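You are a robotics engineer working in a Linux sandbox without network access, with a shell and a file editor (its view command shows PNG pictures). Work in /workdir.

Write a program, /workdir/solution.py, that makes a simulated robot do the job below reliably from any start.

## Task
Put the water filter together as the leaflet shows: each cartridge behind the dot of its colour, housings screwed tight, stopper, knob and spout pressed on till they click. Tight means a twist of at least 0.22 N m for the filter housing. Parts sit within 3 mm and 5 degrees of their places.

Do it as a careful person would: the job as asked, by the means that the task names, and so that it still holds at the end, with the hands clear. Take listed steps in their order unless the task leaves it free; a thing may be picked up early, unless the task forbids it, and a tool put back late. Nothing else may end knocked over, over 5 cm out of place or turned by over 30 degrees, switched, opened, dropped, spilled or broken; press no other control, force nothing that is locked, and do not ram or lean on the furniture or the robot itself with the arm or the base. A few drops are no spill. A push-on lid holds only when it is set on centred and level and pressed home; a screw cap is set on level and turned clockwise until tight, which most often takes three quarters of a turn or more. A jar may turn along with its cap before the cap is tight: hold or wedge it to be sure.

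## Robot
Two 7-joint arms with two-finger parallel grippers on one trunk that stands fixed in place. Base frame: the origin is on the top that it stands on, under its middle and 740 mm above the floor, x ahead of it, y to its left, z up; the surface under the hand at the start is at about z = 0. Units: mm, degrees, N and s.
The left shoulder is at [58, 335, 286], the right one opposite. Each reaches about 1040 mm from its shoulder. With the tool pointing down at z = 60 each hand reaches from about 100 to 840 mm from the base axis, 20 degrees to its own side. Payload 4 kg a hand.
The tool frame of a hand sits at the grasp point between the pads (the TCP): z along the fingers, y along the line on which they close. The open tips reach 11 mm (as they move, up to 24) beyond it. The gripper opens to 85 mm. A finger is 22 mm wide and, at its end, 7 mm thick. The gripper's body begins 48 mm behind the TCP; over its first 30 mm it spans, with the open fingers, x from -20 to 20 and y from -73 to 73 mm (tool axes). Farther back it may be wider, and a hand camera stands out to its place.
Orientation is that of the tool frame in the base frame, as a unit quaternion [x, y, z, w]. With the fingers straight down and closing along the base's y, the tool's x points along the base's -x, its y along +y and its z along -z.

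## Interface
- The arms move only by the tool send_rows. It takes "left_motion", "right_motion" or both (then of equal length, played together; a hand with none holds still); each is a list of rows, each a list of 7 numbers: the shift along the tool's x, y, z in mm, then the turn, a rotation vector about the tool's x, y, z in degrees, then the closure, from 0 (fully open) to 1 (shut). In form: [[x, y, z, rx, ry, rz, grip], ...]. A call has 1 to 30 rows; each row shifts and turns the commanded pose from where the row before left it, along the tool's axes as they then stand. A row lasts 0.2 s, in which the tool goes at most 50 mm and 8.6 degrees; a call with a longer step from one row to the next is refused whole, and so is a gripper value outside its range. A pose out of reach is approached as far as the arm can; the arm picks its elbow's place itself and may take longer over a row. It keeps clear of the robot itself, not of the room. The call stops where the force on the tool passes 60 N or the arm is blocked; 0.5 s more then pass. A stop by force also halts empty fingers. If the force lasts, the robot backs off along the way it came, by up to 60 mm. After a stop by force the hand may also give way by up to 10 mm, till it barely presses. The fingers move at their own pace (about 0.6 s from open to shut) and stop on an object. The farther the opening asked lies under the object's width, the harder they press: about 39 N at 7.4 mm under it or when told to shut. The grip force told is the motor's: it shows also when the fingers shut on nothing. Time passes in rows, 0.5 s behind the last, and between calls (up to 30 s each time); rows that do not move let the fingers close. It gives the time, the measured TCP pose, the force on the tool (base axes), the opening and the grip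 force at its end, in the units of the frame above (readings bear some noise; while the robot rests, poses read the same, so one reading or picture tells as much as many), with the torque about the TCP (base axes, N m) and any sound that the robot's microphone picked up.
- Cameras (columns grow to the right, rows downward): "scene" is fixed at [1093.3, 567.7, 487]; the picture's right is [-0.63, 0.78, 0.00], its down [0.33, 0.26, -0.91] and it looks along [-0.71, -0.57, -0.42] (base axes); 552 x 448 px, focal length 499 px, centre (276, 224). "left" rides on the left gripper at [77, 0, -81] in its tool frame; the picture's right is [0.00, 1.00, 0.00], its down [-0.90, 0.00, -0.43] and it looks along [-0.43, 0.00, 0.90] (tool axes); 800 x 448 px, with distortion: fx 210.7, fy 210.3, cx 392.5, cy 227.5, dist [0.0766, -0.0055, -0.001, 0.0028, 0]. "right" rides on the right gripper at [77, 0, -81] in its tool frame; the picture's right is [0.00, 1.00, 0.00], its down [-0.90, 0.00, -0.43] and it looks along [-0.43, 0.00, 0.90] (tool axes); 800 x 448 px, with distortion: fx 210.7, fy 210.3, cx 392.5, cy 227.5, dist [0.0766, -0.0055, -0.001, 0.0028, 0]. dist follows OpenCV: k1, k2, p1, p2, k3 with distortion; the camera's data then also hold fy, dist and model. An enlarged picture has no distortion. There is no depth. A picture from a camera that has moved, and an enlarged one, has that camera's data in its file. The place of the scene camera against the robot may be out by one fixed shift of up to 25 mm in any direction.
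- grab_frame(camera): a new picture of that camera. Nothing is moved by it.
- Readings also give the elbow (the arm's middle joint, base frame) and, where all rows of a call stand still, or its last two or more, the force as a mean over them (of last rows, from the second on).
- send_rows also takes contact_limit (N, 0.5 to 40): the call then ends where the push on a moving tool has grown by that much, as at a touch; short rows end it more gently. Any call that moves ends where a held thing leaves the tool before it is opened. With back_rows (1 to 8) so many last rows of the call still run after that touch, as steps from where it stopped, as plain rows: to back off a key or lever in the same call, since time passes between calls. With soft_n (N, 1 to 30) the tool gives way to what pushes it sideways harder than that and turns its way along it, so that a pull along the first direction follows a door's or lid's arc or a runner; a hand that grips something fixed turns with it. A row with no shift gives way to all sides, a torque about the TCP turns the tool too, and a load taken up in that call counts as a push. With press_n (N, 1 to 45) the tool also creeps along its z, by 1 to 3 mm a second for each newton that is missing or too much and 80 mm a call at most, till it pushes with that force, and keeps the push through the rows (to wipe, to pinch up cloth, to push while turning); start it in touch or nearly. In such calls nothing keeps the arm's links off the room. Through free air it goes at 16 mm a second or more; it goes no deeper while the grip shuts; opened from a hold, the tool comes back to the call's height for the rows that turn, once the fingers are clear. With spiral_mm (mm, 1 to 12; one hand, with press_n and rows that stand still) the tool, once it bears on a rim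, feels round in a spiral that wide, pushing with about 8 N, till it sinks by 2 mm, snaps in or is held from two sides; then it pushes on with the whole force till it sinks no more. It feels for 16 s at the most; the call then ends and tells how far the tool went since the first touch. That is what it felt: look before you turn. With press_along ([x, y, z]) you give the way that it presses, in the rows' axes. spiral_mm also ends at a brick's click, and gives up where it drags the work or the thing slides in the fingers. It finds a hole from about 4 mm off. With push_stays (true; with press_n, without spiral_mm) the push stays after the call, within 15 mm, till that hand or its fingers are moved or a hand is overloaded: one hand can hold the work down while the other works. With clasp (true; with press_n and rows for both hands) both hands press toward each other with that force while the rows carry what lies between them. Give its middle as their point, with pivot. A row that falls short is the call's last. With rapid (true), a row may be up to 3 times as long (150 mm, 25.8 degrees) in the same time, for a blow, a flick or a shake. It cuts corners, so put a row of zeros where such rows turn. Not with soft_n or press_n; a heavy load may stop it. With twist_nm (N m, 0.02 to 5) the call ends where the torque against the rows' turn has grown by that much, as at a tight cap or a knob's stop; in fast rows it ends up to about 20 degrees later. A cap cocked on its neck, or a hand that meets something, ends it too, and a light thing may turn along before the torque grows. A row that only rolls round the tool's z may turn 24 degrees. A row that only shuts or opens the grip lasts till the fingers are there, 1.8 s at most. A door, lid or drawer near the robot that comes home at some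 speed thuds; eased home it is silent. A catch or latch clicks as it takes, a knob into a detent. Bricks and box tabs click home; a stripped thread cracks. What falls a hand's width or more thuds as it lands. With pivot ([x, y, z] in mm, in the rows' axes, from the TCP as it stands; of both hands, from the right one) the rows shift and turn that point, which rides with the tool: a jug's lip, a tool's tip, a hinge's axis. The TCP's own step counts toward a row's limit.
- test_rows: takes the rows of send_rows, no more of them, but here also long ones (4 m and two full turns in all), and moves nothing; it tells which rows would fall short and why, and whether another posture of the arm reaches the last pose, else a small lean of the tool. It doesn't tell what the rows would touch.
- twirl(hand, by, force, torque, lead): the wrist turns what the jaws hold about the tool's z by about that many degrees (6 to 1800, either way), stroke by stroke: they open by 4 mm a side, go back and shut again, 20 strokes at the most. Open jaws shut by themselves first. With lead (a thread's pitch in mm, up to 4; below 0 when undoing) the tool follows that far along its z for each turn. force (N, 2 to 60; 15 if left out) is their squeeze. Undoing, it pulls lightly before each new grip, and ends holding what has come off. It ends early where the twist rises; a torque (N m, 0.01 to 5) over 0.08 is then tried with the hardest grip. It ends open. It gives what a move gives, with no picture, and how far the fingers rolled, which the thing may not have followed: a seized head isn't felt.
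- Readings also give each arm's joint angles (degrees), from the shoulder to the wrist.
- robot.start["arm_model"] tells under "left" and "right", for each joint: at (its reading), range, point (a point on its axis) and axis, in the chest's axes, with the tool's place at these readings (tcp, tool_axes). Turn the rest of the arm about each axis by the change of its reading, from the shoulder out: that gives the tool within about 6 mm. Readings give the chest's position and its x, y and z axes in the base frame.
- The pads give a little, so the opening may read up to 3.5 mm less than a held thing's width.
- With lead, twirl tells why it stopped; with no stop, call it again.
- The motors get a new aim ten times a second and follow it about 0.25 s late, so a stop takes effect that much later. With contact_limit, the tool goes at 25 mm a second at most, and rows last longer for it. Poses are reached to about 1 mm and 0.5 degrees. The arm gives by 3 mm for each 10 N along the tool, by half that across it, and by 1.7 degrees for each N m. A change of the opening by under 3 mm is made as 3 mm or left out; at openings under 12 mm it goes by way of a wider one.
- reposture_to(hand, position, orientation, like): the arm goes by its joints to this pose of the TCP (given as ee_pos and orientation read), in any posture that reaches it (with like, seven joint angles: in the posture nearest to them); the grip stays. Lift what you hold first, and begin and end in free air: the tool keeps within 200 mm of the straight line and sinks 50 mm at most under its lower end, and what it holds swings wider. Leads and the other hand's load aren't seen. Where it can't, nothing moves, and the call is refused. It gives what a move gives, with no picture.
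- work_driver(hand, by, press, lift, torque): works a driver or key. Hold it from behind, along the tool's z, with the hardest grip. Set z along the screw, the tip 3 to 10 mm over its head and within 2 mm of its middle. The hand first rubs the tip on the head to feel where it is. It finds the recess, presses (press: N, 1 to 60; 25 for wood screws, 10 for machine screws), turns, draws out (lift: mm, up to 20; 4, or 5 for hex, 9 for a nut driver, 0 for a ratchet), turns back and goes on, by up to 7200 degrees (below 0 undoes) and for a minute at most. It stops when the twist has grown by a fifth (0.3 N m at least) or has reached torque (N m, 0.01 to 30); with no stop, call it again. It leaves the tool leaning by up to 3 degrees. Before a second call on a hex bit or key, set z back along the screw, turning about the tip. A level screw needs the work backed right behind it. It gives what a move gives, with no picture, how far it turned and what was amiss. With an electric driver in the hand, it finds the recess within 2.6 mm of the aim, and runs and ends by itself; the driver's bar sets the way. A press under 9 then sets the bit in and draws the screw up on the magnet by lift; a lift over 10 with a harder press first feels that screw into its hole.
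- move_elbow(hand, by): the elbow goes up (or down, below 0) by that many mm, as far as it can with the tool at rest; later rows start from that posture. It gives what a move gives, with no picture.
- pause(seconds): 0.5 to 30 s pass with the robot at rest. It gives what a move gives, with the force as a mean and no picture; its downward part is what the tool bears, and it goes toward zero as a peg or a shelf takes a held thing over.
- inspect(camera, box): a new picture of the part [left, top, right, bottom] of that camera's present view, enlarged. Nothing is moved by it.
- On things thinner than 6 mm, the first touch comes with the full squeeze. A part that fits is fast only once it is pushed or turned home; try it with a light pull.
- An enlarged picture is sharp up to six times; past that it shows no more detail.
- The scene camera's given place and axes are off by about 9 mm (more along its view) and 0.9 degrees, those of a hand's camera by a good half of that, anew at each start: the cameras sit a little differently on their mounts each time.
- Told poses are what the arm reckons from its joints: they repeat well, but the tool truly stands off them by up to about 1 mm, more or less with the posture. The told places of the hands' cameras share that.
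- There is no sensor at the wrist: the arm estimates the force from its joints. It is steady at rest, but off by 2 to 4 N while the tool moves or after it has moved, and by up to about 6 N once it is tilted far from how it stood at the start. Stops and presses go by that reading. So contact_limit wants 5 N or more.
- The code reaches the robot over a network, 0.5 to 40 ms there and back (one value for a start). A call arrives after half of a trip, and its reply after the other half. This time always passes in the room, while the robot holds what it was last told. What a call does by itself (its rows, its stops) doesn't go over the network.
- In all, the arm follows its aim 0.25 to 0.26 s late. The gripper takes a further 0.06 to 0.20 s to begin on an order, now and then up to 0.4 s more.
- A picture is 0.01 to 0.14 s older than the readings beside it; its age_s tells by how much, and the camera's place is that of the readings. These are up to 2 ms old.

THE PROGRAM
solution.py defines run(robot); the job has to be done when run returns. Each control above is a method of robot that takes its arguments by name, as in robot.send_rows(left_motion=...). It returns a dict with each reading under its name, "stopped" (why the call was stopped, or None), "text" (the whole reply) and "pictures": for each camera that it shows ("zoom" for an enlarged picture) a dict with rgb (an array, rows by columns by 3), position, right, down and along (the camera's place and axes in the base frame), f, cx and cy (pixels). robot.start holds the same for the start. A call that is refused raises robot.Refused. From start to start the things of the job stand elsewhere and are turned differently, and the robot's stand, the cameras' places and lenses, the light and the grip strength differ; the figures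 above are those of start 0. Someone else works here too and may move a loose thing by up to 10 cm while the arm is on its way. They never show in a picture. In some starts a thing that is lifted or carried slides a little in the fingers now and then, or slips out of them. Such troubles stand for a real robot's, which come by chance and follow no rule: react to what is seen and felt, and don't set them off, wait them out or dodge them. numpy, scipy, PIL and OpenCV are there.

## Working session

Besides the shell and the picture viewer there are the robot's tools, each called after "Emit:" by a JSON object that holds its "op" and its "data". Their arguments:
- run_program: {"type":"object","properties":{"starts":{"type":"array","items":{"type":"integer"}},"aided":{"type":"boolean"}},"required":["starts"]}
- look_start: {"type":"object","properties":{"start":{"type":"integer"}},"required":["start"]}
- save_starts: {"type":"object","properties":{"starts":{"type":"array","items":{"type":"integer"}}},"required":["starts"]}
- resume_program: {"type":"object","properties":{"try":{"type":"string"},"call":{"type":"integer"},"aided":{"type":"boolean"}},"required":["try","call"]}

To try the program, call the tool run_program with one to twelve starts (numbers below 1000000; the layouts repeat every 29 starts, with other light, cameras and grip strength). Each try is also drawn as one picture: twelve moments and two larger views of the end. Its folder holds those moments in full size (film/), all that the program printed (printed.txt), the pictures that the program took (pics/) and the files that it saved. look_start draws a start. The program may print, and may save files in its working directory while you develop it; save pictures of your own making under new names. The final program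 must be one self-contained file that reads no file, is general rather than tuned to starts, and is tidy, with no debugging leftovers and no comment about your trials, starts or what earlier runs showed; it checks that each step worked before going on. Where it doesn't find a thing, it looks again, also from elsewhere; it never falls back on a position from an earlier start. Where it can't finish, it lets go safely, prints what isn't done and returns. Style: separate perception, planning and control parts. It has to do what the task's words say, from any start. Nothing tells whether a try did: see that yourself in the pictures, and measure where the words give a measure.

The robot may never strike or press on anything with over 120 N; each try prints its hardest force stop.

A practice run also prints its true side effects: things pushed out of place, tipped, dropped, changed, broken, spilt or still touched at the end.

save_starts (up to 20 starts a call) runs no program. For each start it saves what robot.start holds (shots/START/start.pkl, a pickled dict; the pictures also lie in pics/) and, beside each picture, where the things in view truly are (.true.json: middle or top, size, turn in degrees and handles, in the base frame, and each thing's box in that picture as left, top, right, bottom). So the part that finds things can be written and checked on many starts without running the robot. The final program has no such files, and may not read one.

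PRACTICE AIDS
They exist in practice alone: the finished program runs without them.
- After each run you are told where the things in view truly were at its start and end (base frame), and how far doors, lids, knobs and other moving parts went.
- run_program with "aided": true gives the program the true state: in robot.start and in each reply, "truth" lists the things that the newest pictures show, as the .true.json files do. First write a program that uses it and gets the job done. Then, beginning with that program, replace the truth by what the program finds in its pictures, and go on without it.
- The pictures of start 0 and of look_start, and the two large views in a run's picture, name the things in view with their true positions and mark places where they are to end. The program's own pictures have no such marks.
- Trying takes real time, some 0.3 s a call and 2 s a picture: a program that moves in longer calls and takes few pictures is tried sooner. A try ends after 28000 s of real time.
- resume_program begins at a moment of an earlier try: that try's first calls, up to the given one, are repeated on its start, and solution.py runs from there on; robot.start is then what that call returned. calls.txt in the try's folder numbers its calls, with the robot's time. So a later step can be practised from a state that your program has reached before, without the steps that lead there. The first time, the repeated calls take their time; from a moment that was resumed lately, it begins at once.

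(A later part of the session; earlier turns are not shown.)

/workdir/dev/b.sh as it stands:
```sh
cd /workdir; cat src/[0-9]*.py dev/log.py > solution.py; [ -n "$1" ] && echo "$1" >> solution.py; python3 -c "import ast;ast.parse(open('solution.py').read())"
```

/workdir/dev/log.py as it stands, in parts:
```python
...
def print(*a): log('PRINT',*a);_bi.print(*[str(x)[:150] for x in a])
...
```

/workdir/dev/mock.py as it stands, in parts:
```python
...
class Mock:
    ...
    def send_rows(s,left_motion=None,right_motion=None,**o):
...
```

```bash
cd /workdir && cut -c1-170 runs/030_start103/log.txt | grep -v "repo " | head -130
```

```text
STATE 392
> advance spout
 > plan spout
 < plan none cpu 0
 > plan spout
 < plan none cpu 0
 > plan spout
 < plan none cpu 0
 > plan spout
 < plan none cpu 1
 > plan spout
 < plan none cpu 0
 > plan spout
 < plan none cpu 0
 > plan spout
 < plan none cpu 0
 > plan spout
 < plan left cost 14 gripcost 9 z[-0.0, -0.77, -0.64] open 37 in[ -5.3 -50.1  48.6] lift[ 0.  0. 40.] q[ 59.  49. -20. 105.  28.  77.  -2.] to [315.  -62.5  20. ] cpu 1
 > plan spout
 < plan right cost 38 gripcost 32 z[-0.0, -0.97, 0.26] open 29.3 in[  2.7 -10.3  69.2] lift[ 0.  0. 40.] q[ 62.  50.  -0.  69.  -7.  55. 127.] to [228.8 216.9  17.7] cpu 
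 > regrip spout right
  > take spout
    #395 785s send r [251.7, -328.9, 753.0] F[1.4, 1.1, 0.4] w29.2     
    #399 794s send r [327.3, 243.2, 97.0] F[0.5, -0.7, 0.2] w29.2     
   fit001 spout v1 q0.64 d[-0.8 -1.1  1.4] r[ 0.1 -1.6 -0.5] err[ 0.5 -0.8 -0.7] tilt 96/96 yaw -174/-174.0
    #402 795s send r [325.7, 241.0, 95.4] F[0.0, -0.3, 0.7] w29.2     
    #403 798s send r [323.5, 248.1, 48.7] F[0.6, -0.4, 1.3] w29.2 {'contact_limit': 8.0}    
    #404 800s send r [324.7, 250.2, 33.2] F[0.6, 0.6, 0.5] w29.2 {'contact_limit': 8.0}    
    #405 801s send r [324.0, 251.9, 26.5] F[0.7, -0.6, 2.4] w29.7 {'contact_limit': 8.0}    
   fit002 spout v1 q0.64 d[-1.2 -0.6 -0.3] r[-0.4  4.4 -0.3] err[ 1.7 -1.2  0.5] tilt 96/96 yaw -175/-174.0
   fit003 spout v2 q0.53 d[0.4 0.1 0.6] r[-0.1  4.1 -0.2] err[ 1.4 -1.2  0.6] tilt 96/96 yaw -175/-174.0
    #407 802s send r [327.6, 251.2, 27.7] F[0.4, -1.6, 2.3] w29.7 {'contact_limit': 8.0}    
    #408 803s send r [327.4, 251.3, 27.7] F[-0.1, -0.9, 1.2] w14.0     
    #409 804s send r [327.5, 251.2, 27.7] F[-0.2, -1.0, 1.2] w14.0     
  > lift
    #410 806s send r [327.4, 250.7, 41.8] F[1.4, -0.6, 0.2] w14.0 {'contact_limit': 8.0}    
    #411 807s send r [327.4, 252.4, 67.7] F[0.2, 0.4, 1.0] w14.0     
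  < lift True cpu 0
  > carry
PRINT spout: the spout slipped out of the fingers
> put_away
 > back_off
    #413 817s send r [264.5, 178.2, 128.2] F[0.3, -0.7, 2.1] w0.0 {'contact_limit': 20}    
STATE 413
> advance spout
 > seek spout
    #415 824s send r [209.8, 160.4, 225.2] F[0.5, -0.2, 1.4] w84.9     
    #418 836s send r [339.7, 161.1, 224.9] F[0.7, -0.7, 0.1] w84.9     
   guesses spout [[(0.67, [226.0, 154.0, 11.0], 96), (0.5, [232.0, 152.0, 24.0], 111), (0.41, [221.0, 159.0, 11.0], 96), (0.36, [217.0, 167.0, 12.0], 95)], [(0.41, [516.0
   truth [([227.0, 155.0, 11.0], 96)]
    #421 869s send r [268.6, 123.9, 192.5] F[0.9, -0.6, 0.7] w84.9     
    #424 877s send r [198.7, 181.5, 192.4] F[-0.5, -1.3, 0.6] w84.9     
   fit004 spout v2 q0.66 d[ 0.4 -0.5  0.4] r[ 0.6 -0.7  0.3] err[-1.6 -0.8 -0.2] tilt 97/96 yaw 124/124.0
   fit005 spout v2 q0.37 d[ 1.5 -1.6  0. ] r[2.5 1.3 3.9] err[ 4.  -2.6 12.8] tilt 114/96 yaw 131/124.0
   fit006 spout v2 q0.33 d[-1.7  0.  -0.1] r[ 0.1 -3.3 -2.7] err[-5.9  2.9 -0.2] tilt 96/96 yaw 115/124.0
   fit007 spout v2 q0.23 d[-0.4 -0.4  0.3] r[ 1.1 -1.3 -1. ] err[-10.1  11.9   0.3] tilt 96/96 yaw -63/124.0
   IDENT spout q0.66 [225.4 154.2  10.8] err[-1.6 -0.8 -0.2] tilt 97/96 yaw 124/124.0
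 < seek  cpu 61
 > audit
< advance  cpu 61
STATE 425
> advance spout
 > plan spout
 < plan none cpu 0
 > plan spout
 < plan right cost 20 gripcost 10 z[0.22, -0.84, -0.5] open 37 in[42.8 10.8 54.3] lift[ 0.  0. 40.] q[ 52.  63.   0.  56. -23.  93. -10.] to [315.  -62.5  20. ] cpu 2
 > take spout
    #426 882s send r [198.7, 181.5, 192.4] F[-0.5, -1.3, 0.7] w36.8     
    #428 887s send r [266.2, 138.1, 85.4] F[-0.3, -0.6, 1.0] w36.8     
   fit008 spout v1 q0.78 d[-0.6 -1.1 -0. ] r[-1.   0.1  0.3] err[-2.1 -1.9  0.2] tilt 96/96 yaw 124/124.0
    #431 888s send r [264.4, 135.9, 84.3] F[0.1, -0.9, -0.2] w36.8     
    #432 891s send r [235.8, 128.7, 49.4] F[0.4, 0.3, -0.2] w36.8 {'contact_limit': 8.0}    
    #433 892s send r [227.5, 127.4, 36.4] F[0.3, -0.8, 1.2] w36.8 {'contact_limit': 8.0}    
    #434 893s send r [222.0, 125.4, 31.2] F[-0.2, -1.8, 0.1] w36.8 {'contact_limit': 8.0}    
   fit009 spout v1 q0.79 d[-0.1  0.4 -0.2] r[-0.2 -0.5  0.1] err[-1.7 -1.8  0.3] tilt 95/96 yaw 124/124.0
   fit010 spout v2 q0.78 d[ 0.  -0.1  0.1] r[ 0.   0.2 -0. ] err[-1.8 -1.8  0.3] tilt 95/96 yaw 124/124.0
    #436 895s send r [222.2, 125.4, 31.2] F[0.0, -1.8, 0.2] w21.6     
    #437 896s send r [222.2, 125.4, 31.2] F[-0.1, -1.9, 0.1] w21.6     
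 > lift
    #438 898s send r [221.9, 125.1, 45.2] F[-0.1, 0.4, -0.9] w21.6 {'contact_limit': 8.0}    
    #439 899s send r [222.0, 125.3, 70.9] F[1.2, -0.6, 0.3] w21.6     
 < lift True cpu 0
 > carry
    #443 913s send r [299.0, -53.3, 131.4] F[1.6, -0.1, 2.1] w21.6     
 > lower
   fit011 spout v1 q0.73 d[-0.  -0.   1.4] r[0. 0. 0.] err[-0.3 -1.2 -1.2] tilt 0/1 yaw 45/46.0
   fit012 spout v1 q0.73 d[-0.  -0.   1.4] r[0. 0. 0.] err[-0.3 -1.2 -1.2] tilt 0/1 yaw 45/46.0
    #445 914s send r [298.2, -52.7, 130.7] F[1.9, 0.7, 1.8] w21.6     
    #446 916s send r [299.8, -53.1, 90.6] F[1.3, 1.5, 2.1] w21.6 {'contact_limit': 8.0}    
    #447 918s send r [298.6, -52.6, 76.4] F[2.0, -0.5, 1.6] w21.6 {'contact_limit': 8.0}    
    #448 921s send r [299.2, -53.6, 59.5] F[0.8, 1.0, 3.0] w21.6 {'contact_limit': 8.0} stopped in row 11 (right hand): TOUCH   
 > let_go
    #449 922s send r [299.3, -53.6, 59.5] F[1.4, 1.3, 2.2] w30.4     
    #450 923s send r [289.7, -47.9, 65.3] F[1.6, 0.2, 1.7] w30.4     
    #451 924s send r [247.3, -23.1, 94.1] F[2.0, 2.4, 3.0] w30.4     
< advance  cpu 4
STATE 451
> advance spout
 > plan spout
 < plan right cost 9 gripcost 0 z[0.0, 0.0, -1.0] open 26 in[-0. -0. 70.] lift[ 0.  0. 70.] q[  94.   26.   67.  112.  -28.   60. -150.] to [315.  -62.5  20. ] cpu 0
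 > take spout
    #452 925s send r [247.4, -23.2, 94.0] F[1.9, 2.3, 2.9] w26.0     
    #456 943s send r [315.0, -62.3, 193.9] F[0.7, -0.1, 0.9] w26.5     
   fit013 spout v1 q0.70 d[-1.1  0.1 -0. ] r[0.2 0.1 2.9] err[-1.8 -0.4 -0.2] tilt 0/0 yaw 48/47.0
    #459 944s send r [314.3, -62.8, 192.1] F[-0.5, -1.1, 0.4] w26.0     
    #460 947s send r [313.6, -63.2, 147.8] F[1.3, 0.2, 2.9] w26.0 {'contact_limit': 8.0}    
    #461 949s send r [315.7, -62.7, 131.7] F[0.3, 0.0, 3.7] w26.0 {'contact_limit': 8.0}    
    #462 950s send r [313.8, -62.7, 122.5] F[1.3, 0.2, 1.5] w26.0 {'contact_limit': 8.0}    
   fit014 spout v1 q0.74 d[ 0.2 -0.4  0.1] r[-0.1 -0.1 -1.8] err[-1.4 -1.  -0.2] tilt 0/0 yaw 46/47.0
   fit015 spout v2 q0.70 d[-0.2  0.3 -0. ] r[0.1 0.  1.9] err[-1.8 -0.5 -0.2] tilt 0/0 yaw 48/47.0
    #464 952s send r [314.1, -62.6, 122.8] F[1.4, 0.6, 1.8] w9.9     
    #465 953s send r [314.0, -62.6, 122.8] F[1.4, 0.6, 1.7] w9.9     
 > lift
    #466 955s send r [314.0, -62.5, 137.1] F[0.9, 0.1, 1.2] w9.9 {'contact_limit': 8.0}    
    #467 956s send r [313.5, -63.2, 193.0] F[1.3, -0.3, 0.6] w9.9     
 < lift True cpu 0
 > carry
    #469 964s send r [315.3, -61.8, 162.6] F[1.4, -0.2, 0.1] w9.9     
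 > lower
   fit016 spout v1 q0.61 d[ 0.  -0.  -0.2] r[-0. -0.  0.] err[ 0.7 -0.9 -0.6] tilt 0/0 yaw -180/178.0
   fit017 spout v1 q0.61 d[ 0.  -0.  -0.3] r[-0. -0.  0.] err[ 0.6 -0.8 -0.7] tilt 0/0 yaw -180/178.0
    #471 966s send r [314.8, -62.3, 162.9] F[1.9, 0.6, 1.2] w9.9     
    #472 967s send r [315.7, -62.7, 153.2] F[0.2, -0.5, 1.2] w9.9 {'contact_limit': 8.0}    
    #473 968s send r [314.8, -62.7, 138.6] F[1.4, -1.6, 0.4] w9.9 {'contact_limit': 8.0}    
    #474 971s send r [315.2, -62.7, 122.5] F[1.7, -0.9, 0.6] w9.9 {'contact_limit': 8.0} stopped in row 11 (right hand): TOUCH   
 > press_home
    #475 972s send r [315.6, -62.8, 122.3] F[-0.2, -1.9, 17.6] w9.9 {'press_n': 18, 'soft_n': 3}    
    #476 973s send r [315.7, -62.7, 122.3] F[-0.7, -3.6, 25.2] w9.9 {'press_n': 24, 'soft_n': 3}    
    #477 974s send r [315.4, -62.9, 121.2] F[-3.0, -2.0, 27.6] w9.9 {'press_n': 30, 'soft_n': 3}  {'heard': 'snap'}  
 < press_home True cpu 0
```

```bash
cd /workdir && sh dev/b.sh
```

```text
(no output)
```

Emit:
{"op": "run_program", "data": {"starts": [124,125,126,130,131,133,134], "aided": true}}

```text
start 124: the program ran to its end; ended at 880 s after 460 calls; force stops 0; side effects: none; picture: runs/031_start124/film.png
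truly, at the start (base frame, mm): sealing ring middle [709.0, 148.0, 19.0], turned 176.0 degrees; white cartridge middle [788.0, -49.0, 44.0], turned 177.0 degrees; sealing ring middle [631.0, 154.0, 19.0], turned 176.0 degrees; black cartridge middle [714.0, -59.0, 44.0], turned -171.0 degrees; sealing ring middle [554.0, 159.0, 19.0], turned 176.0 degrees; orange cartridge middle [733.0, -119.0, 44.0], turned 152.0 degrees; filter housing middle [274.0, 7.0, 62.0], turned 171.0 degrees; filter housing middle [292.0, -111.0, 62.0], turned -175.0 degrees; filter housing middle [147.0, -68.0, 27.0], turned -118.0 degrees; filter spout middle [318.0, 129.0, 73.0], turned 173.0 degrees; drain stopper middle [404.0, 118.0, 25.0], turned 173.0 degrees; tap knob middle [476.0, 63.0, 11.0], turned -175.0 degrees; filter leaflet middle [505.0, -287.0, 133.0], turned 173.0 degrees; ribbed board middle [631.0, 154.0, 9.0], turned 176.0 degrees; small block middle [370.0, 122.0, 11.0], turned 173.0 degrees
truly, at the end (base frame, mm): sealing ring middle [436.0, -50.0, 32.0], turned 165.0 degrees; white cartridge middle [615.0, -50.0, 88.0], turned 177.0 degrees; sealing ring middle [616.0, -50.0, 32.0], turned 180.0 degrees; black cartridge middle [525.0, -50.0, 88.0], turned -156.0 degrees; sealing ring middle [525.0, -49.0, 32.0], turned 165.0 degrees; orange cartridge middle [435.0, -50.0, 88.0], turned 167.0 degrees; filter housing middle [525.0, -50.0, 96.0], turned 138.0 degrees; filter housing middle [615.0, -50.0, 96.0], turned 168.0 degrees; filter housing middle [435.0, -50.0, 96.0], turned -33.0 degrees; filter spout middle [348.0, -63.0, 81.0], turned -180.0 degrees; drain stopper middle [570.0, 8.0, 34.0], turned 142.0 degrees; tap knob middle [365.0, 1.0,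 41.0], turned -161.0 degrees
The filter is put together.

start 125: the program ran to its end; ended at 897 s after 480 calls; force stops 0; side effects: none; picture: runs/031_start125/film.png
truly, at the start (base frame, mm): sealing ring middle [750.0, 129.0, 19.0], turned 178.0 degrees; white cartridge middle [703.0, 31.0, 44.0], turned 175.0 degrees; sealing ring middle [672.0, 133.0, 19.0], turned 178.0 degrees; black cartridge middle [779.0, -67.0, 44.0], turned 173.0 degrees; sealing ring middle [594.0, 136.0, 19.0], turned 178.0 degrees; orange cartridge middle [816.0, 21.0, 44.0], turned 158.0 degrees; filter housing middle [219.0, 97.0, 62.0], turned 174.0 degrees; filter housing middle [269.0, -42.0, 62.0], turned 163.0 degrees; filter housing middle [113.0, 40.0, 27.0], turned -103.0 degrees; filter spout middle [317.0, 98.0, 73.0], turned 177.0 degrees; drain stopper middle [404.0, 93.0, 25.0], turned 177.0 degrees; tap knob middle [488.0, 130.0, 11.0], turned -168.0 degrees; filter leaflet middle [420.0, -254.0, 133.0], turned 168.0 degrees; small block middle [369.0, 95.0, 11.0], turned 177.0 degrees; ribbed board middle [672.0, 133.0, 9.0], turned 178.0 degrees
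truly, at the end (base frame, mm): sealing ring middle [435.0, -49.0, 32.0], turned 150.0 degrees; white cartridge middle [615.0, -51.0, 88.0], turned 161.0 degrees; sealing ring middle [526.0, -50.0, 32.0], turned 165.0 degrees; black cartridge middle [525.0, -50.0, 88.0], turned 157.0 degrees; sealing ring middle [615.0, -51.0, 32.0], turned 167.0 degrees; orange cartridge middle [435.0, -50.0, 88.0], turned 68.0 degrees; filter housing middle [525.0, -50.0, 96.0], turned 126.0 degrees; filter housing middle [615.0, -50.0, 96.0], turned 133.0 degrees; filter housing middle [435.0, -50.0, 96.0], turned -15.0 degrees; filter spout middle [348.0, -63.0, 81.0], turned 180.0 degrees; drain stopper middle [570.0, 8.0, 34.0], turned 161.0 degrees; tap knob middle [365.0, 1.0, 41.0], turned -168.0 degrees
The filter is put together.

start 126: the program ran to its end; ended at 1058 s after 547 calls; force stops 0; side effects: none; picture: runs/031_start126/film.png
truly, at the start (base frame, mm): sealing ring middle [714.0, 151.0, 19.0], turned -171.0 degrees; white cartridge middle [750.0, 13.0, 44.0], turned 179.0 degrees; sealing ring middle [637.0, 139.0, 19.0], turned -171.0 degrees; black cartridge middle [711.0, -65.0, 44.0], turned 156.0 degrees; sealing ring middle [560.0, 128.0, 19.0], turned -171.0 degrees; orange cartridge middle [823.0, -110.0, 44.0], turned -16.0 degrees; filter housing middle [281.0, 82.0, 62.0], turned 178.0 degrees; filter housing middle [250.0, -18.0, 62.0], turned 167.0 degrees; filter housing middle [87.0, -98.0, 27.0], turned -98.0 degrees; filter spout middle [299.0, 159.0, 11.0], turned 175.0 degrees; drain stopper middle [435.0, 157.0, 25.0], turned 178.0 degrees; tap knob middle [418.0, 80.0, 11.0], turned 88.0 degrees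; filter leaflet middle [487.0, -261.0, 133.0], turned 167.0 degrees; small block middle [400.0, 158.0, 11.0], turned 178.0 degrees; ribbed board middle [637.0, 139.0, 9.0], turned -171.0 degrees
truly, at the end (base frame, mm): sealing ring middle [436.0, -50.0, 32.0], turned 177.0 degrees; white cartridge middle [616.0, -50.0, 88.0], turned 164.0 degrees; black cartridge middle [525.0, -50.0, 88.0], turned 121.0 degrees; orange cartridge middle [435.0, -50.0, 88.0], turned 14.0 degrees; filter housing middle [615.0, -50.0, 96.0], turned 134.0 degrees; filter housing middle [525.0, -50.0, 96.0], turned 140.0 degrees; filter housing middle [435.0, -50.0, 96.0], turned -27.0 degrees; filter spout middle [348.0, -63.0, 81.0], turned 180.0 degrees; drain stopper middle [570.0, 8.0, 34.0], turned 148.0 degrees; tap knob middle [365.0, 1.0, 41.0], turned 88.0 degrees
housing behind the orange dot: the housing is not where it was
housing behind the orange dot: no clear way for the left arm
Could not put it there: no way to set the housing down there
The filter is put together.

start 130: the program ran to its end; ended at 1760 s after 814 calls; force stops 0; side effects: wf housing2 on the floor; picture: runs/031_start130/film.png
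truly, at the start (base frame, mm): sealing ring middle [731.0, 168.0, 19.0], turned -173.0 degrees; white cartridge middle [722.0, -31.0, 44.0], turned 170.0 degrees; sealing ring middle [654.0, 158.0, 19.0], turned -173.0 degrees; black cartridge middle [753.0, -134.0, 44.0], turned -165.0 degrees; sealing ring middle [576.0, 149.0, 19.0], turned -173.0 degrees; orange cartridge middle [833.0, -3.0, 44.0], turned -161.0 degrees; filter housing middle [223.0, 18.0, 62.0], turned -148.0 degrees; filter housing middle [234.0, -150.0, 62.0], turned -175.0 degrees; filter housing middle [77.0, -127.0, 27.0], turned 55.0 degrees; filter spout middle [405.0, 181.0, 73.0], turned -178.0 degrees; drain stopper middle [492.0, 184.0, 25.0], turned -178.0 degrees; tap knob middle [439.0, 100.0, 11.0], turned 149.0 degrees; filter leaflet middle [498.0, -300.0, 133.0], turned 176.0 degrees; small block middle [457.0, 183.0, 11.0], turned -178.0 degrees; ribbed board middle [654.0, 158.0, 9.0], turned -173.0 degrees
truly, at the end (base frame, mm): sealing ring middle [435.0, -49.0, 32.0], turned 176.0 degrees; white cartridge middle [615.0, -51.0, 88.0], turned 170.0 degrees; sealing ring middle [525.0, -51.0, 32.0], turned 173.0 degrees; black cartridge middle [525.0, -50.0, 88.0], turned -176.0 degrees; sealing ring middle [614.0, -51.0, 32.0], turned 163.0 degrees; orange cartridge middle [435.0, -51.0, 88.0], turned 94.0 degrees; filter housing middle [525.0, -50.0, 96.0], turned -118.0 degrees; filter housing middle [615.0, -50.0, 96.0], turned -42.0 degrees; filter spout middle [405.0, 181.0, 73.0], turned -178.0 degrees; drain stopper middle [570.0, 8.0, 34.0], turned 167.0 degrees; tap knob middle [365.0, 1.0, 41.0], turned 149.0 degrees
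housing behind the orange dot: the housing slipped out of the fingers
housing behind the orange dot: a housing is nowhere to be seen
housing behind the orange dot: a housing is nowhere to be seen
housing behind the orange dot: a housing is nowhere to be seen
housing behind the orange dot: a housing is nowhere to be seen
housing behind the orange dot: a housing is nowhere to be seen
housing behind the orange dot: a housing is nowhere to be seen
housing behind the orange dot: a housing is nowhere to be seen
housing behind the orange dot: a housing is nowhere to be seen
housing behind the orange dot: a housing is nowhere to be seen
housing behind the orange dot: a housing is nowhere to be seen
housing behind the orange dot: a housing is nowhere to be seen
housing behind the orange dot: a housing is nowhere to be seen
housing behind the orange dot: a housing is nowhere to be seen
Stopped: gave up on the housing behind the orange dot
Not done: housing behind the orange dot, spout.

start 131: the program ran to its end; ended at 1293 s after 660 calls; force stops 0; side effects: none; picture: runs/031_start131/film.png
truly, at the start (base frame, mm): sealing ring middle [731.0, 113.0, 19.0], turned 177.0 degrees; white cartridge middle [777.0, -55.0, 44.0], turned 155.0 degrees; sealing ring middle [653.0, 117.0, 19.0], turned 177.0 degrees; black cartridge middle [708.0, -82.0, 44.0], turned -100.0 degrees; sealing ring middle [576.0, 120.0, 19.0], turned 177.0 degrees; orange cartridge middle [798.0, 30.0, 44.0], turned 34.0 degrees; filter housing middle [228.0, 42.0, 27.0], turned 114.0 degrees; filter housing middle [239.0, -80.0, 62.0], turned 158.0 degrees; filter housing middle [108.0, -91.0, 27.0], turned -64.0 degrees; filter spout middle [335.0, 104.0, 73.0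], turned -147.0 degrees; drain stopper middle [408.0, 152.0, 25.0], turned -147.0 degrees; tap knob middle [500.0, 95.0, 11.0], turned 147.0 degrees; filter leaflet middle [409.0, -283.0, 133.0], turned -169.0 degrees; small block middle [378.0, 133.0, 11.0], turned -147.0 degrees; ribbed board middle [653.0, 117.0, 9.0], turned 177.0 degrees
truly, at the end (base frame, mm): sealing ring middle [435.0, -50.0, 32.0], turned 165.0 degrees; white cartridge middle [615.0, -50.0, 88.0], turned 156.0 degrees; sealing ring middle [615.0, -49.0, 32.0], turned 180.0 degrees; black cartridge middle [525.0, -50.0, 88.0], turned -115.0 degrees; sealing ring middle [525.0, -50.0, 32.0], turned 165.0 degrees; orange cartridge middle [435.0, -51.0, 88.0], turned -55.0 degrees; filter housing middle [435.0, -50.0, 96.0], turned 168.0 degrees; filter housing middle [615.0, -50.0, 96.0], turned -80.0 degrees; filter housing middle [525.0, -50.0, 96.0], turned 105.0 degrees; filter spout middle [348.0, -63.0, 81.0], turned 179.0 degrees; drain stopper middle [570.0, 8.0, 34.0], turned -177.0 degrees; tap knob middle [365.0, 1.0, 41.0], turned 147.0 degrees
housing behind the black dot: the housing slipped out of the fingers
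housing behind the orange dot: the housing slipped out of the fingers
housing behind the orange dot: the housing is a little off where it was
housing behind the orange dot: no clear way for the right arm
housing behind the orange dot: no clear way for the right arm
housing behind the orange dot: no clear way for the right arm
The filter is put together.

start 133: the program ran to its end; ended at 880 s after 455 calls; force stops 0; side effects: none; picture: runs/031_start133/film.png
truly, at the start (base frame, mm): sealing ring middle [390.0, 407.0, 19.0], turned -142.0 degrees; white cartridge middle [488.0, 344.0, 44.0], turned -126.0 degrees; sealing ring middle [328.0, 359.0, 19.0], turned -142.0 degrees; black cartridge middle [563.0, 264.0, 44.0], turned -113.0 degrees; sealing ring middle [266.0, 311.0, 19.0], turned -142.0 degrees; orange cartridge middle [507.0, 431.0, 44.0], turned 177.0 degrees; filter housing middle [115.0, -13.0, 62.0], turned -142.0 degrees; filter housing middle [239.0, -78.0, 62.0], turned -143.0 degrees; filter housing middle [91.0, -119.0, 62.0], turned -158.0 degrees; filter spout middle [114.0, 100.0, 73.0], turned -118.0 degrees; drain stopper middle [155.0, 177.0, 25.0], turned -118.0 degrees; tap knob middle [344.0, 238.0, 11.0], turned 11.0 degrees; filter leaflet middle [456.0, -142.0, 133.0], turned -145.0 degrees; small block middle [139.0, 146.0, 11.0], turned -118.0 degrees; ribbed board middle [328.0, 359.0, 9.0], turned -142.0 degrees
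truly, at the end (base frame, mm): sealing ring middle [343.0, 61.0, 32.0], turned 153.0 degrees; white cartridge middle [471.0, 187.0, 88.0], turned -156.0 degrees; black cartridge middle [406.0, 123.0, 88.0], turned -143.0 degrees; orange cartridge middle [343.0, 60.0, 88.0], turned 102.0 degrees; filter housing middle [407.0, 124.0, 96.0], turned -85.0 degrees; filter housing middle [470.0, 187.0, 96.0], turned -66.0 degrees; filter housing middle [343.0, 60.0, 96.0], turned -57.0 degrees; filter spout middle [290.0, -11.0, 81.0], turned -135.0 degrees; drain stopper middle [397.0, 197.0, 34.0], turned -148.0 degrees; tap knob middle [257.0, 47.0, 41.0], turned 12.0 degrees
The filter is put together.

start 134: the program ran to its end; ended at 960 s after 496 calls; force stops 0; side effects: none; picture: runs/031_start134/film.png
truly, at the start (base frame, mm): sealing ring middle [759.0, 165.0, 19.0], turned -162.0 degrees; white cartridge middle [717.0, 14.0, 44.0], turned 84.0 degrees; sealing ring middle [685.0, 141.0, 19.0], turned -162.0 degrees; black cartridge middle [758.0, -68.0, 44.0], turned 42.0 degrees; sealing ring middle [611.0, 116.0, 19.0], turned -162.0 degrees; orange cartridge middle [855.0, 46.0, 44.0], turned 0.0 degrees; filter housing middle [262.0, 16.0, 27.0], turned 134.0 degrees; filter housing middle [250.0, -92.0, 27.0], turned -74.0 degrees; filter housing middle [147.0, -92.0, 62.0], turned 152.0 degrees; filter spout middle [317.0, 152.0, 73.0], turned 169.0 degrees; drain stopper middle [402.0, 136.0, 25.0], turned 169.0 degrees; tap knob middle [464.0, 109.0, 11.0], turned -180.0 degrees; filter leaflet middle [463.0, -315.0, 133.0], turned -180.0 degrees; small block middle [368.0, 143.0, 11.0], turned 169.0 degrees
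truly, at the end (base frame, mm): sealing ring middle [435.0, -50.0, 32.0], turned 168.0 degrees; white cartridge middle [615.0, -51.0, 88.0], turned 84.0 degrees; sealing ring middle [525.0, -49.0, 32.0], turned 166.0 degrees; black cartridge middle [526.0, -50.0, 88.0], turned 26.0 degrees; sealing ring middle [614.0, -51.0, 32.0], turned -167.0 degrees; orange cartridge middle [436.0, -50.0, 88.0], turned -76.0 degrees; filter housing middle [435.0, -50.0, 96.0], turned -120.0 degrees; filter housing middle [525.0, -50.0, 96.0], turned -63.0 degrees; filter housing middle [615.0, -50.0, 96.0], turned -43.0 degrees; filter spout middle [348.0, -64.0, 81.0], turned -178.0 degrees; drain stopper middle [570.0, 8.0, 34.0], turned 139.0 degrees; tap knob middle [365.0, 1.0, 41.0], turned -180.0 degrees
The filter is put together.
```

```bash
cd /workdir && n=$(grep -n "slipped" runs/031_start130/log.txt | head -1 | cut -d: -f1); sed -n $((n-42)),$((n+14))p runs/031_start130/log.txt | cut -c1-230
```

```text
 > let_go
    #377 685s send l [525.6, -49.5, 182.0] F[-0.1, -0.2, -2.3] w49.6     
    #378 686s send l [525.0, -50.0, 239.6] F[-0.5, 0.0, -0.4] w49.6     
 > sits_home housing housing behind the black dot
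   fit066 housing v1 q0.76 d[-0.4  0.6 -1.4] r[ 0.  -0.2  0. ] err[-0.3  1.4 -1.7] tilt 0/0
 < sits_home True cpu 0
STATE 379
> advance housing behind the orange dot
 > plan housing
 < plan none cpu 0
 > plan housing
 < plan left cost 3 gripcost 0 z[0.0, 0.0, -1.0] open 49 in[-0. -0. 70.] lift[ 0.  0. 40.] q[77. 24.  0. 95. -0. 60. 13.] to [435.1 -49.5  40. ] cpu 1
 > plan housing
 < plan left cost 7 gripcost 0 z[0.0, 0.0, -1.0] open 49 in[-0. -0. 70.] lift[ 0.  0. 40.] q[ -8.  14. -72. 122.  17.  54.  16.] to [435.1 -49.5  40. ] cpu 1
 > plan housing
 < plan right cost 4 gripcost 0 z[0.0, 0.0, -1.0] open 49 in[-0. -0. 70.] lift[ 0.  0. 40.] q[ 66.  33. -25.  84.  15.  66. 131.] to [435.1 -49.5  40. ] cpu 2
 > plan housing
 < plan left cost 3 gripcost 0 z[0.0, 0.0, -1.0] open 49 in[-0. -0. 70.] lift[ 0.  0. 40.] q[ 74.  14.   0. 111.  -0.  55.  16.] to [435.1 -49.5  40. ] cpu 1
 > plan housing
 < plan right cost 5 gripcost 0 z[0.0, 0.0, -1.0] open 49 in[-0. -0. 70.] lift[ 0.  0. 40.] q[ 61.  39. -22.  72.  15.  71. 141.] to [435.1 -49.5  40. ] cpu 2
 > plan housing
 < plan left cost 16 gripcost 11 z[0.87, 0.0, -0.5] open 68.6 in[39.1 24.6 65.3] lift[ 0.  0. 40.] q[ 55.  35.   0. 117. -55.  45. 112.] to [ 160.3 -105.5    0. ] cpu 1
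 > regrip housing left
  > take housing
    #380 695s send l [525.2, -49.8, 239.2] F[-0.4, 0.1, -0.5] w68.4     
    #381 701s repo l [131.8, -83.9, 98.4] F[1.7, -1.2, -0.8] w68.4    [55, 35, 0, 117, -55, 45, 112] 
    #382 701s send l [131.8, -84.0, 98.2] F[1.4, -1.2, -0.7] w68.4     
   fit067 housing v1 q0.69 d[ 0.5  1.4 -0.1] r[-1.7 -0.   0. ] err[0.5 0.6 0.4] tilt 91/91
    #385 702s send l [131.5, -83.5, 98.8] F[0.7, -1.5, -0.6] w68.4     
    #386 706s send l [104.9, -100.7, 53.0] F[1.1, -1.6, 0.7] w68.4 {'contact_limit': 8.0}    
    #387 707s send l [96.4, -105.5, 40.5] F[0.3, -1.2, -1.2] w68.4 {'contact_limit': 8.0}    
    #388 708s send l [93.4, -108.6, 34.2] F[0.8, -0.1, 0.2] w68.4 {'contact_limit': 8.0}    
   fit068 housing v1 q0.82 d[ 0.2 -0.2  0.3] r[ 0.6 -0.   0.1] err[0.2 0.5 0.1] tilt 91/91
   fit069 housing v2 q0.75 d[-0. -0.  0.] r[-0.1 -0.  -0.1] err[0.3 0.5 0.1] tilt 91/91
    #390 710s send l [93.3, -108.1, 34.2] F[1.4, -0.9, -0.8] w52.4     
    #391 711s send l [93.4, -108.1, 34.2] F[1.4, -1.0, -1.1] w52.4     
  > lift
    #392 713s send l [93.2, -108.0, 48.5] F[1.1, -1.1, -1.8] w52.4 {'contact_limit': 8.0}    
    #393 714s send l [93.3, -108.2, 73.4] F[-0.3, -1.4, -1.9] w52.4     
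  < lift True cpu 0
  > carry
    #394 716s repo l [158.9, -100.0, 122.9] F[1.0, -1.2, -1.7] w0.0  stopped (left hand): the held thing left the tool {'stopped (left hand)': 'the held thing left the tool; the commanded pose is now the measured one'} [39, 45, 0,
PRINT housing behind the orange dot: the housing slipped out of the fingers
> put_away
 > back_off
    #395 720s send l [202.4, -58.5, 159.5] F[1.1, -2.3, -1.6] w0.0 {'contact_limit': 20}  {'heard': 'thud, thud, thud'}  
STATE 395
> advance housing behind the orange dot
 > seek housing
    #396 724s repo l [93.1, -76.5, 224.8] F[0.9, -0.8, -0.6] w0.0    [85, 18, 0, 100, 0, 61, 115] dq 6
    #397 726s send l [93.7, -75.9, 224.8] F[0.7, -0.2, -0.7] w85.1     
    #399 736s repo l [228.3, -99.8, 224.3] F[0.1, -0.7, 0.6] w85.1    [69, 25, 0, 90, 0, 65, -68] 
    #400 736s send l [228.2, -99.9, 224.5] F[0.0, -0.6, 0.7] w85.1     
   guesses housing [] cpu 1
   truth [([525.0, -50.0, 96.0], 0), ([615.0, -50.0, 96.0], 0), ([-21.0, -236.0, -712.0], 91)]
  > look_everywhere
    #402 742s repo l [729.5, 52.4, 205.8] F[1.0, -0.4, -1.1] w85.1    [32, 55, 35, 44, -36, 74, -147] 
```

```bash
cd /workdir && for n in $(grep -n "slipped" runs/031_start131/log.txt | cut -d: -f1); do sed -n $((n-26)),$((n+2))p runs/031_start131/log.txt | cut -c1-200; echo ......; done; grep -c slipped runs/0*/log.txt | grep -v ":0"
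```

```text
 > regrip housing right
    #354 606s repo l [544.7, 180.4, 596.7] F[1.5, -0.9, 0.5] w49.0    [17, 18, 2, 35, -2, 102, -24] 
    #355 608s repo l [251.6, 328.3, 753.4] F[2.2, 1.2, 0.9] w49.0    [0, -25, 0, 50, 0, 105, -24] 
  > take housing
    #356 609s send r [252.0, -328.7, 753.6] F[3.1, 0.0, 0.2] w69.4     
    #357 612s repo r [577.1, -322.6, 861.3] F[1.8, -0.3, -1.6] w69.4    [1, 12, 0, 15, 0, 85, 102] 
    #358 614s repo r [574.2, 44.9, 424.8] F[2.4, 0.4, 0.6] w69.4    [38, 35, 1, 39, 4, 89, 102] 
    #359 617s repo r [218.4, 102.9, 92.1] F[2.0, 0.8, 0.6] w69.4    [75, 58, 0, 63, 8, 92, 102] 
    #360 620s repo r [218.5, 103.3, 91.7] F[1.8, -0.7, 0.1] w69.4    [75, 58, 0, 63, 8, 92, 41] 
    #361 621s send r [218.4, 103.1, 91.9] F[1.7, -0.7, 0.2] w69.4     
   fit061 housing v1 q0.65 d[-0.6 -0.6  0.3] r[0.8 0.  0.3] err[ 0.3 -0.9  0.5] tilt 91/91
    #364 622s send r [219.7, 102.7, 92.6] F[3.5, 0.8, -0.2] w69.4     
    #365 626s send r [219.8, 77.1, 52.6] F[1.5, 1.1, -0.4] w69.4 {'contact_limit': 8.0}    
    #366 627s send r [220.3, 68.1, 40.7] F[2.0, -0.4, 0.4] w69.4 {'contact_limit': 8.0}    
    #367 628s send r [219.9, 63.2, 33.8] F[2.9, 1.6, 0.9] w68.7 {'contact_limit': 8.0}    
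   fit062 housing v1 q0.54 d[ 0.   0.9 -0.7] r[-0.4 -0.  -0. ] err[-0.1 -0.   1.2] tilt 91/91
   fit063 housing v2 q0.60 d[-0.   0.1  0.1] r[-0.  0. -0.] err[-0.1  0.   1.2] tilt 91/91
    #369 630s send r [219.9, 63.5, 34.3] F[2.9, 1.6, 1.5] w52.4     
    #370 631s send r [219.9, 63.5, 34.3] F[3.0, 1.7, 1.7] w52.4     
  > lift
    #371 633s send r [219.2, 63.3, 48.5] F[1.9, -0.2, -1.3] w52.4 {'contact_limit': 8.0}    
    #372 634s send r [219.7, 63.6, 74.4] F[2.1, -0.2, -1.0] w52.4     
  < lift True cpu 0
  > carry
    #373 638s repo r [164.6, 159.6, 346.0] F[1.0, 0.9, -0.6] w52.4    [19, 27, -38, 101, -52, 60, 39] 
    #374 641s repo r [177.3, 170.2, 285.5] F[1.0, 0.5, 0.2] w0.0  stopped (right hand): the held thing left the tool {'heard': 'thud, thud', 'stopped (right hand)': 'the held thing left the tool; the 
PRINT housing behind the black dot: the housing slipped out of the fingers
> put_away
 > back_off
......
    #422 742s send l [228.1, -14.9, 119.0] F[1.3, 1.7, -0.2] w61.2     
< advance  cpu 10
STATE 422
> advance housing behind the orange dot
 > plan housing
 < plan left cost 2 gripcost 0 z[0.0, 0.0, -1.0] open 49 in[-0. -0. 70.] lift[ 0.  0. 40.] q[ 40.  19. -43. 110.  16.  57. 150.] to [435.  -50.2  40.1] cpu 1
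 > take housing
    #423 744s send l [228.4, -14.9, 119.2] F[1.0, 1.7, 0.1] w49.3     
    #424 744s repo l [228.4, -14.6, 169.6] F[0.5, 2.0, -2.4] w49.3    [27, 54, -20, 82, -23, 92, 146] 
    #425 747s repo l [159.9, -16.1, 205.5] F[1.6, 1.0, -1.4] w49.3    [40, 19, -43, 110, 16, 57, 150] 
    #426 748s send l [160.1, -16.1, 205.3] F[1.6, 1.0, -1.4] w49.3     
   fit074 housing v1 q0.73 d[ 0.1  0.1 -0.2] r[0. 0. 0.] err[ 0.  -0.5 -0.4] tilt 0/0
    #429 749s send l [160.9, -14.9, 204.2] F[2.0, 0.8, -1.4] w49.3     
    #430 752s send l [159.4, -15.5, 158.4] F[0.1, 0.9, 1.9] w49.3 {'contact_limit': 8.0}    
    #431 754s send l [159.6, -15.5, 142.5] F[1.6, 1.0, 0.0] w49.3 {'contact_limit': 8.0}    
    #432 755s send l [160.4, -14.4, 134.3] F[3.0, 1.0, -0.1] w49.3 {'contact_limit': 8.0}    
   fit075 housing v1 q0.78 d[ 0.  -0.2 -0.1] r[ 0. -0. -0.] err[ 0.  -0.7 -0.4] tilt 0/0
   fit076 housing v2 q0.75 d[ 0.   0.1 -0.1] r[ 0.  0. -0.] err[ 0.  -0.6 -0.5] tilt 0/0
    #434 757s send l [160.4, -14.6, 134.6] F[3.2, 0.8, 0.1] w33.3     
    #435 757s send l [160.4, -14.6, 134.6] F[3.3, 0.8, 0.3] w33.3     
 > lift
    #436 760s send l [160.4, -15.2, 148.5] F[1.1, 0.2, -1.5] w33.3 {'contact_limit': 8.0}    
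    #437 761s send l [160.3, -14.4, 175.0] F[2.6, 0.4, -1.4] w30.9     
 < lift True cpu 0
 > carry
    #438 762s repo l [160.3, -14.4, 174.8] F[2.7, 0.4, -1.4] w0.0  stopped (left hand): the held thing left the tool {'stopped (left hand)': 'the held thing left the tool; the commanded pose is now th
PRINT housing behind the orange dot: the housing slipped out of the fingers
> put_away
 > back_off
......
runs/020_start100/log.txt:1
runs/020_start88/log.txt:2
runs/020_start91/log.txt:1
runs/029_start103/log.txt:1
runs/030_start103/log.txt:1
runs/031_start130/log.txt:1
runs/031_start131/log.txt:2
```

```bash
cd /workdir && sed -n 1,57p src/10_models.py; grep -n "^ *39[0-9]" runs/031_start130/calls.txt | cut -c1-150; cat > solution.py <<'E'
def run(robot):
    for i in range(14):
        r=robot.grab_frame(camera='scene' if i%2 else 'left')
        print(r.get('time'),[(t['centre'],t['tilt'],t['yaw']) for t in r.get('truth',[]) if t['name']=='filter housing' and t['centre'][0]<400])
        if i%2: robot.send_rows(left_motion=[[0,0,0,0,0,0,1]]) if i>7 else None
E
```

```text
# ======================================================================
# Shapes of the kit and of the gripper
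# ======================================================================

# The filter's base, in its own frame: origin on the table under its middle,
# x toward the spout's end, y toward the wall.
DECK = 30.0
BASE_HALF = np.array([165.0, 65.0])
BOSSES = np.array([[-115.0, 15.0], [-25.0, 15.0], [65.0, 15.0]])
DOTS = BOSSES - [0.0, 58.0]
DRAIN_HOLE = np.array([-70.0, -43.0])
SPOUT_HOLE = np.array([135.0, 28.0])
TAP_STEM = np.array([135.0, -36.0])
MARKS = [(dot, 10.2) for dot in DOTS] + [(DRAIN_HOLE, 9.2), (SPOUT_HOLE, 9.2)]
BOSS_RADIUS, BOSS_TOP, SPIGOT_TOP, STEM_TOP = 21.5, 44.0, 60.0, 41.0
BACK_WALL, SIDE_WALL = 385.0, -630.0

FULL_OPENING = 85.0


def room_solids(base):
    """Table, walls, the robot's mast and the filter's base."""
    solids = [Solid(Pose([0, 0, -500]), (3000, 3000, 500)),
              Solid(base @ Pose([0, BACK_WALL + 500, 0]), (3000, 500, 3000)),
              Solid(base @ Pose([SIDE_WALL - 500, 0, 0]), (500, 3000, 3000)),
              rod([0, 0, 0], [0, 0, 70], 49), Solid(Pose([-22, 0, 80]), (105, 30, 20)),
              rod([0, 0, 90], [-240, 0, 1090], 26),
              Solid(base.raised(DECK / 2), (*BASE_HALF, DECK / 2)),
              Solid(base.raised(3), (BASE_HALF[0] + 24, 12, 3)),
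              rod(base.apply([*TAP_STEM, DECK]), base.apply([*TAP_STEM, STEM_TOP]), 3.5)]
    for boss in BOSSES:
        foot = base.apply([*boss, DECK])
        solids += [rod(foot, base.apply([*boss, BOSS_TOP]), BOSS_RADIUS),
                   rod(foot, base.apply([*boss, SPIGOT_TOP]), 5)]
    return solids


def fingertip(opening):
    """How far the fingertips reach beyond the TCP at an opening."""
    return np.sqrt(57.1 ** 2 - (opening / 2 - 4.9) ** 2) - 32.0


def hand_spheres(opening):
    """The gripper with its camera as rows of x, y, z, radius in the tool frame."""
    tip, y = fingertip(opening), opening / 2
    knuckle = np.array([0, 59, -63 - 24 * opening / FULL_OPENING])
    elbow = np.array([0, y + 21, tip - 52])
    finger = [[x, y + 3.6, tip - z, 3.6] for x in (-7.5, 0, 7.5) for z in (3.6, 10)]
    finger += [[x, y + 5.5, tip - z, 5.5] for x in (-6, 6) for z in (19, 29)]
    finger += [[x, y + 12, tip - 40, 11] for x in (-4, 4)]
    finger += [[*elbow, 13], [*(elbow + knuckle) / 2, 13], [*knuckle, 14], [0, 18, -69, 21]]
    body = [[0, 0, -100, 39], [0, 0, -135, 41], [82, 0, -90, 23], [55, 0, -118, 17],
            [52, 22, -162, 28], [52, -22, -162, 28], [0, 0, -175, 48]]
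    finger = np.array(finger, float)
    return np.vstack([finger, finger * [1, -1, 1, 1], body])

390:390 710.0 s send_rows
391:391 710.8 s send_rows
392:392 713.3 s send_rows
393:393 714.2 s send_rows
394:394 716.4 s reposture_to
395:395 719.9 s send_rows
396:396 724.4 s reposture_to
397:397 725.7 s send_rows
398:398 725.7 s grab_frame
399:399 735.7 s reposture_to
```

Emit:
{"op": "resume_program", "data": {"try": "031_start130", "call": 394, "aided": true}}

```text
start 130: the program ran to its end; ended at 719 s after 17 calls; force stops 0; side effects: wf housing2 on the floor; picture: runs/032_start130/film.png
truly, at the start (base frame, mm): sealing ring middle [731.0, 168.0, 19.0], turned -173.0 degrees; white cartridge middle [722.0, -31.0, 44.0], turned 170.0 degrees; sealing ring middle [654.0, 158.0, 19.0], turned -173.0 degrees; black cartridge middle [753.0, -134.0, 44.0], turned -165.0 degrees; sealing ring middle [576.0, 149.0, 19.0], turned -173.0 degrees; orange cartridge middle [833.0, -3.0, 44.0], turned -161.0 degrees; filter housing middle [223.0, 18.0, 62.0], turned -148.0 degrees; filter housing middle [234.0, -150.0, 62.0], turned -175.0 degrees; filter housing middle [77.0, -127.0, 27.0], turned 55.0 degrees; filter spout middle [405.0, 181.0, 73.0], turned -178.0 degrees; drain stopper middle [492.0, 184.0, 25.0], turned -178.0 degrees; tap knob middle [439.0, 100.0, 11.0], turned 149.0 degrees; filter leaflet middle [498.0, -300.0, 133.0], turned 176.0 degrees; small block middle [457.0, 183.0, 11.0], turned -178.0 degrees; ribbed board middle [654.0, 158.0, 9.0], turned -173.0 degrees
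truly, at the end (base frame, mm): sealing ring middle [435.0, -49.0, 32.0], turned 176.0 degrees; white cartridge middle [615.0, -51.0, 88.0], turned 170.0 degrees; sealing ring middle [525.0, -51.0, 32.0], turned 173.0 degrees; black cartridge middle [525.0, -50.0, 88.0], turned -176.0 degrees; sealing ring middle [614.0, -51.0, 32.0], turned 163.0 degrees; orange cartridge middle [435.0, -51.0, 88.0], turned 94.0 degrees; filter housing middle [525.0, -50.0, 96.0], turned -118.0 degrees; filter housing middle [615.0, -50.0, 96.0], turned -42.0 degrees; filter spout middle [405.0, 181.0, 73.0], turned -178.0 degrees; drain stopper middle [570.0, 8.0, 34.0], turned 167.0 degrees; tap knob middle [365.0, 1.0, 41.0], turned 149.0 degrees; filter leaflet middle [498.0, -300.0, 133.0], turned 176.0 degrees; small block middle [458.0, 183.0, 11.0], turned -178.0 degrees
None [([0.0, -183.0, 28.0], 93, -11.0)]
None [([-7.0, -182.0, 28.0], 92, -11.0)]
None [([-10.0, -181.0, 28.0], 92, -11.0)]
None [([-13.0, -180.0, 28.0], 91, -11.0)]
None [([-16.0, -180.0, 28.0], 91, -11.0)]
None [([-20.0, -179.0, 28.0], 91, -11.0)]
None [([-21.0, -179.0, 28.0], 91, -11.0)]
None [([-26.0, -177.0, 28.0], 91, -9.0)]
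None [([-29.0, -177.0, 28.0], 91, -7.0)]
None [([-32.0, -176.0, 28.0], 91, 5.0)]
None [([-135.0, -146.0, 28.0], 91, -21.0)]
None [([-138.0, -145.0, 27.0], 91, -20.0)]
None [([-23.0, -237.0, -585.0], 168, -118.0)]
None []
```

```bash
cd /workdir && cat > dev/p_slip.py <<'E'
import numpy as np,time
from scipy.spatial.transform import Rotation
def run(robot):
    g=GRIP
    up=Rotation.from_quat(robot.start['left_orientation']).as_matrix()[2]
    def show(r,tag): print(tag,r.get('time'),r.get('left_gripper_width'),r.get('left_gripper_force'),r.get('stopped'),[(t['centre'],t['tilt'],t['yaw']) for t in r.get('truth',[]) if t['name']=='filter housing' and t['centre'][0]<400])
    for i in range(2): show(robot.send_rows(left_motion=[[0,0,0,0,0,0,g]]),'close')
    show(robot.send_rows(left_motion=[[*(up*1.4),0,0,0,g]]*10,contact_limit=8),'lift')
    show(robot.send_rows(left_motion=[[*(up*13),0,0,0,g]]*2),'lift')
    last=None;out=[]
    for i in range(60):
        r=robot.grab_frame(camera='left');t=time.process_time()
        c=[[int(v) for v in (*t['centre'],t['tilt'])] for t in r.get('truth',[]) if t['name']=='filter housing' and t['centre'][0]<400]
        if c!=last: out.append(f"{i}:{c[0] if c else None}".replace(' ',''))
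        last=c
        time.sleep(0.05)
    print(*out)
    show(robot.send_rows(left_motion=[[0,0,0,0,0,0,g]]),'end')
E
(cat dev/p_slip.py; echo "GRIP=1.0") > solution.py
```

```text
(no output)
```

Emit:
{"op": "resume_program", "data": {"try": "031_start130", "call": 389, "aided": true}}

```text
start 130: the program ran to its end; ended at 719 s after 65 calls; force stops 0; side effects: wf housing2 is still touched; picture: runs/033_start130/film.png
truly, at the start (base frame, mm): sealing ring middle [731.0, 168.0, 19.0], turned -173.0 degrees; white cartridge middle [722.0, -31.0, 44.0], turned 170.0 degrees; sealing ring middle [654.0, 158.0, 19.0], turned -173.0 degrees; black cartridge middle [753.0, -134.0, 44.0], turned -165.0 degrees; sealing ring middle [576.0, 149.0, 19.0], turned -173.0 degrees; orange cartridge middle [833.0, -3.0, 44.0], turned -161.0 degrees; filter housing middle [223.0, 18.0, 62.0], turned -148.0 degrees; filter housing middle [234.0, -150.0, 62.0], turned -175.0 degrees; filter housing middle [77.0, -127.0, 27.0], turned 55.0 degrees; filter spout middle [405.0, 181.0, 73.0], turned -178.0 degrees; drain stopper middle [492.0, 184.0, 25.0], turned -178.0 degrees; tap knob middle [439.0, 100.0, 11.0], turned 149.0 degrees; filter leaflet middle [498.0, -300.0, 133.0], turned 176.0 degrees; small block middle [457.0, 183.0, 11.0], turned -178.0 degrees; ribbed board middle [654.0, 158.0, 9.0], turned -173.0 degrees
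truly, at the end (base frame, mm): sealing ring middle [435.0, -49.0, 32.0], turned 176.0 degrees; white cartridge middle [615.0, -51.0, 88.0], turned 170.0 degrees; sealing ring middle [525.0, -51.0, 32.0], turned 173.0 degrees; black cartridge middle [525.0, -50.0, 88.0], turned -176.0 degrees; sealing ring middle [614.0, -51.0, 32.0], turned 163.0 degrees; orange cartridge middle [435.0, -51.0, 88.0], turned 94.0 degrees; filter housing middle [525.0, -50.0, 96.0], turned -118.0 degrees; filter housing middle [615.0, -50.0, 96.0], turned -42.0 degrees; filter housing middle [77.0, -126.0, 68.0], turned 47.0 degrees; filter spout middle [405.0, 181.0, 73.0], turned -178.0 degrees; drain stopper middle [570.0, 8.0, 34.0], turned 167.0 degrees; tap knob middle [365.0, 1.0, 41.0], turned 149.0 degrees; filter leaflet middle [498.0, -300.0, 133.0], turned 176.0 degrees
close 709.6 52.4 48.4 None [([77.0, -126.0, 27.0], 91, 48.0)]
close 710.3 52.4 48.0 None [([77.0, -126.0, 27.0], 91, 48.0)]
lift 712.8 52.4 48.9 None [([77.0, -126.0, 41.0], 91, 48.0)]
lift 713.7 52.4 48.2 None [([77.0, -126.0, 68.0], 91, 48.0)]
0:[77,-126,68,91]
end 718.6 52.4 48.4 None [([77.0, -126.0, 68.0], 91, 47.0)]
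```

```bash
cd /workdir && grep "#394" runs/031_start130/log.txt | sed 's/.*}//' ; cat src/12_kin.py | sed -n 1,60p
```

```text
 [39, 45, 0, 120, -76, 63, 109] 


# ======================================================================
# Shape of an arm
# ======================================================================

# Layer i of CROSS gives component i of the cross product of a and b as `a @ layer @ b`.
CROSS = np.cross(np.eye(3)[:, None], np.eye(3)).transpose(2, 0, 1)


def spin(axis, radians):
    """Rotation matrices about unit axes for an array of angles."""
    k = np.einsum("ijk,...j->...ik", CROSS, axis)
    s, c = np.sin(radians)[..., None, None], np.cos(radians)[..., None, None]
    return np.eye(3) + s * k + (1 - c) * (k @ k)


def zyz_angles(R, flip):
    """Z-Y-Z Euler angles of rotation matrices; flip (+1 or -1) is the middle angle's sign."""
    return np.degrees(np.stack([np.arctan2(flip * R[:, 1, 2], flip * R[:, 0, 2]),
                                flip * np.arccos(np.clip(R[:, 2, 2], -1, 1)),
                                np.arctan2(flip * R[:, 2, 1], -flip * R[:, 2, 0])], 1))


class Arm:
    """Forward and inverse kinematics of one arm, for many postures at once."""

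    def __init__(self, model, chest):
        self.points = chest.apply(model["point"])
        self.axes = unit(model["axis"]) @ chest.R.T
        self.tool = chest @ Pose(model["tcp"], np.array(model["tool_axes"]).T)
        self.low, self.high = np.array(model["range"], float).T
        points, axes, tcp, R = self.forward(-np.array([model["at"]], float))
        self.points, self.axes = points[0], axes[0]
        self.tool = Pose(tcp[0], Rotation.from_matrix(R[0]).as_matrix())
        self.shoulder = self.points[1]
        self.upper = self.points[3, 2] - self.points[1, 2]
        self.fore = self.points[5, 2] - self.points[3, 2]
        self.hand = self.tool.p[2] - self.points[5, 2]
        self.signs = np.sign(self.axes.sum(1))

    def forward(self, q):
        """Joint points, joint axes, tool position and tool orientation."""
        R = spin(self.axes, np.radians(q))
        for joint in range(1, 7):
            R[:, joint] = R[:, joint - 1] @ R[:, joint]
        links = np.diff(self.points, axis=0, append=[self.tool.p])
        links, axes = (np.einsum("njab,jb->nja", R, vectors) for vectors in (links, self.axes))
        ends = self.points[0] + links.cumsum(1)
        return ends - links, axes, ends[:, 6], R[:, 6] @ self.tool.R

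    def pose(self, q):
        _, _, tcp, R = self.forward(np.array([q], float))
        return Pose(tcp[0], R[0])

    def settle(self, q, p, R, rounds=3):
        """Least joint change that brings postures q to the poses; also the remaining error."""
        lever = 300.0
        for _ in range(rounds):
            points, axes, tcp, now = self.forward(q)
```

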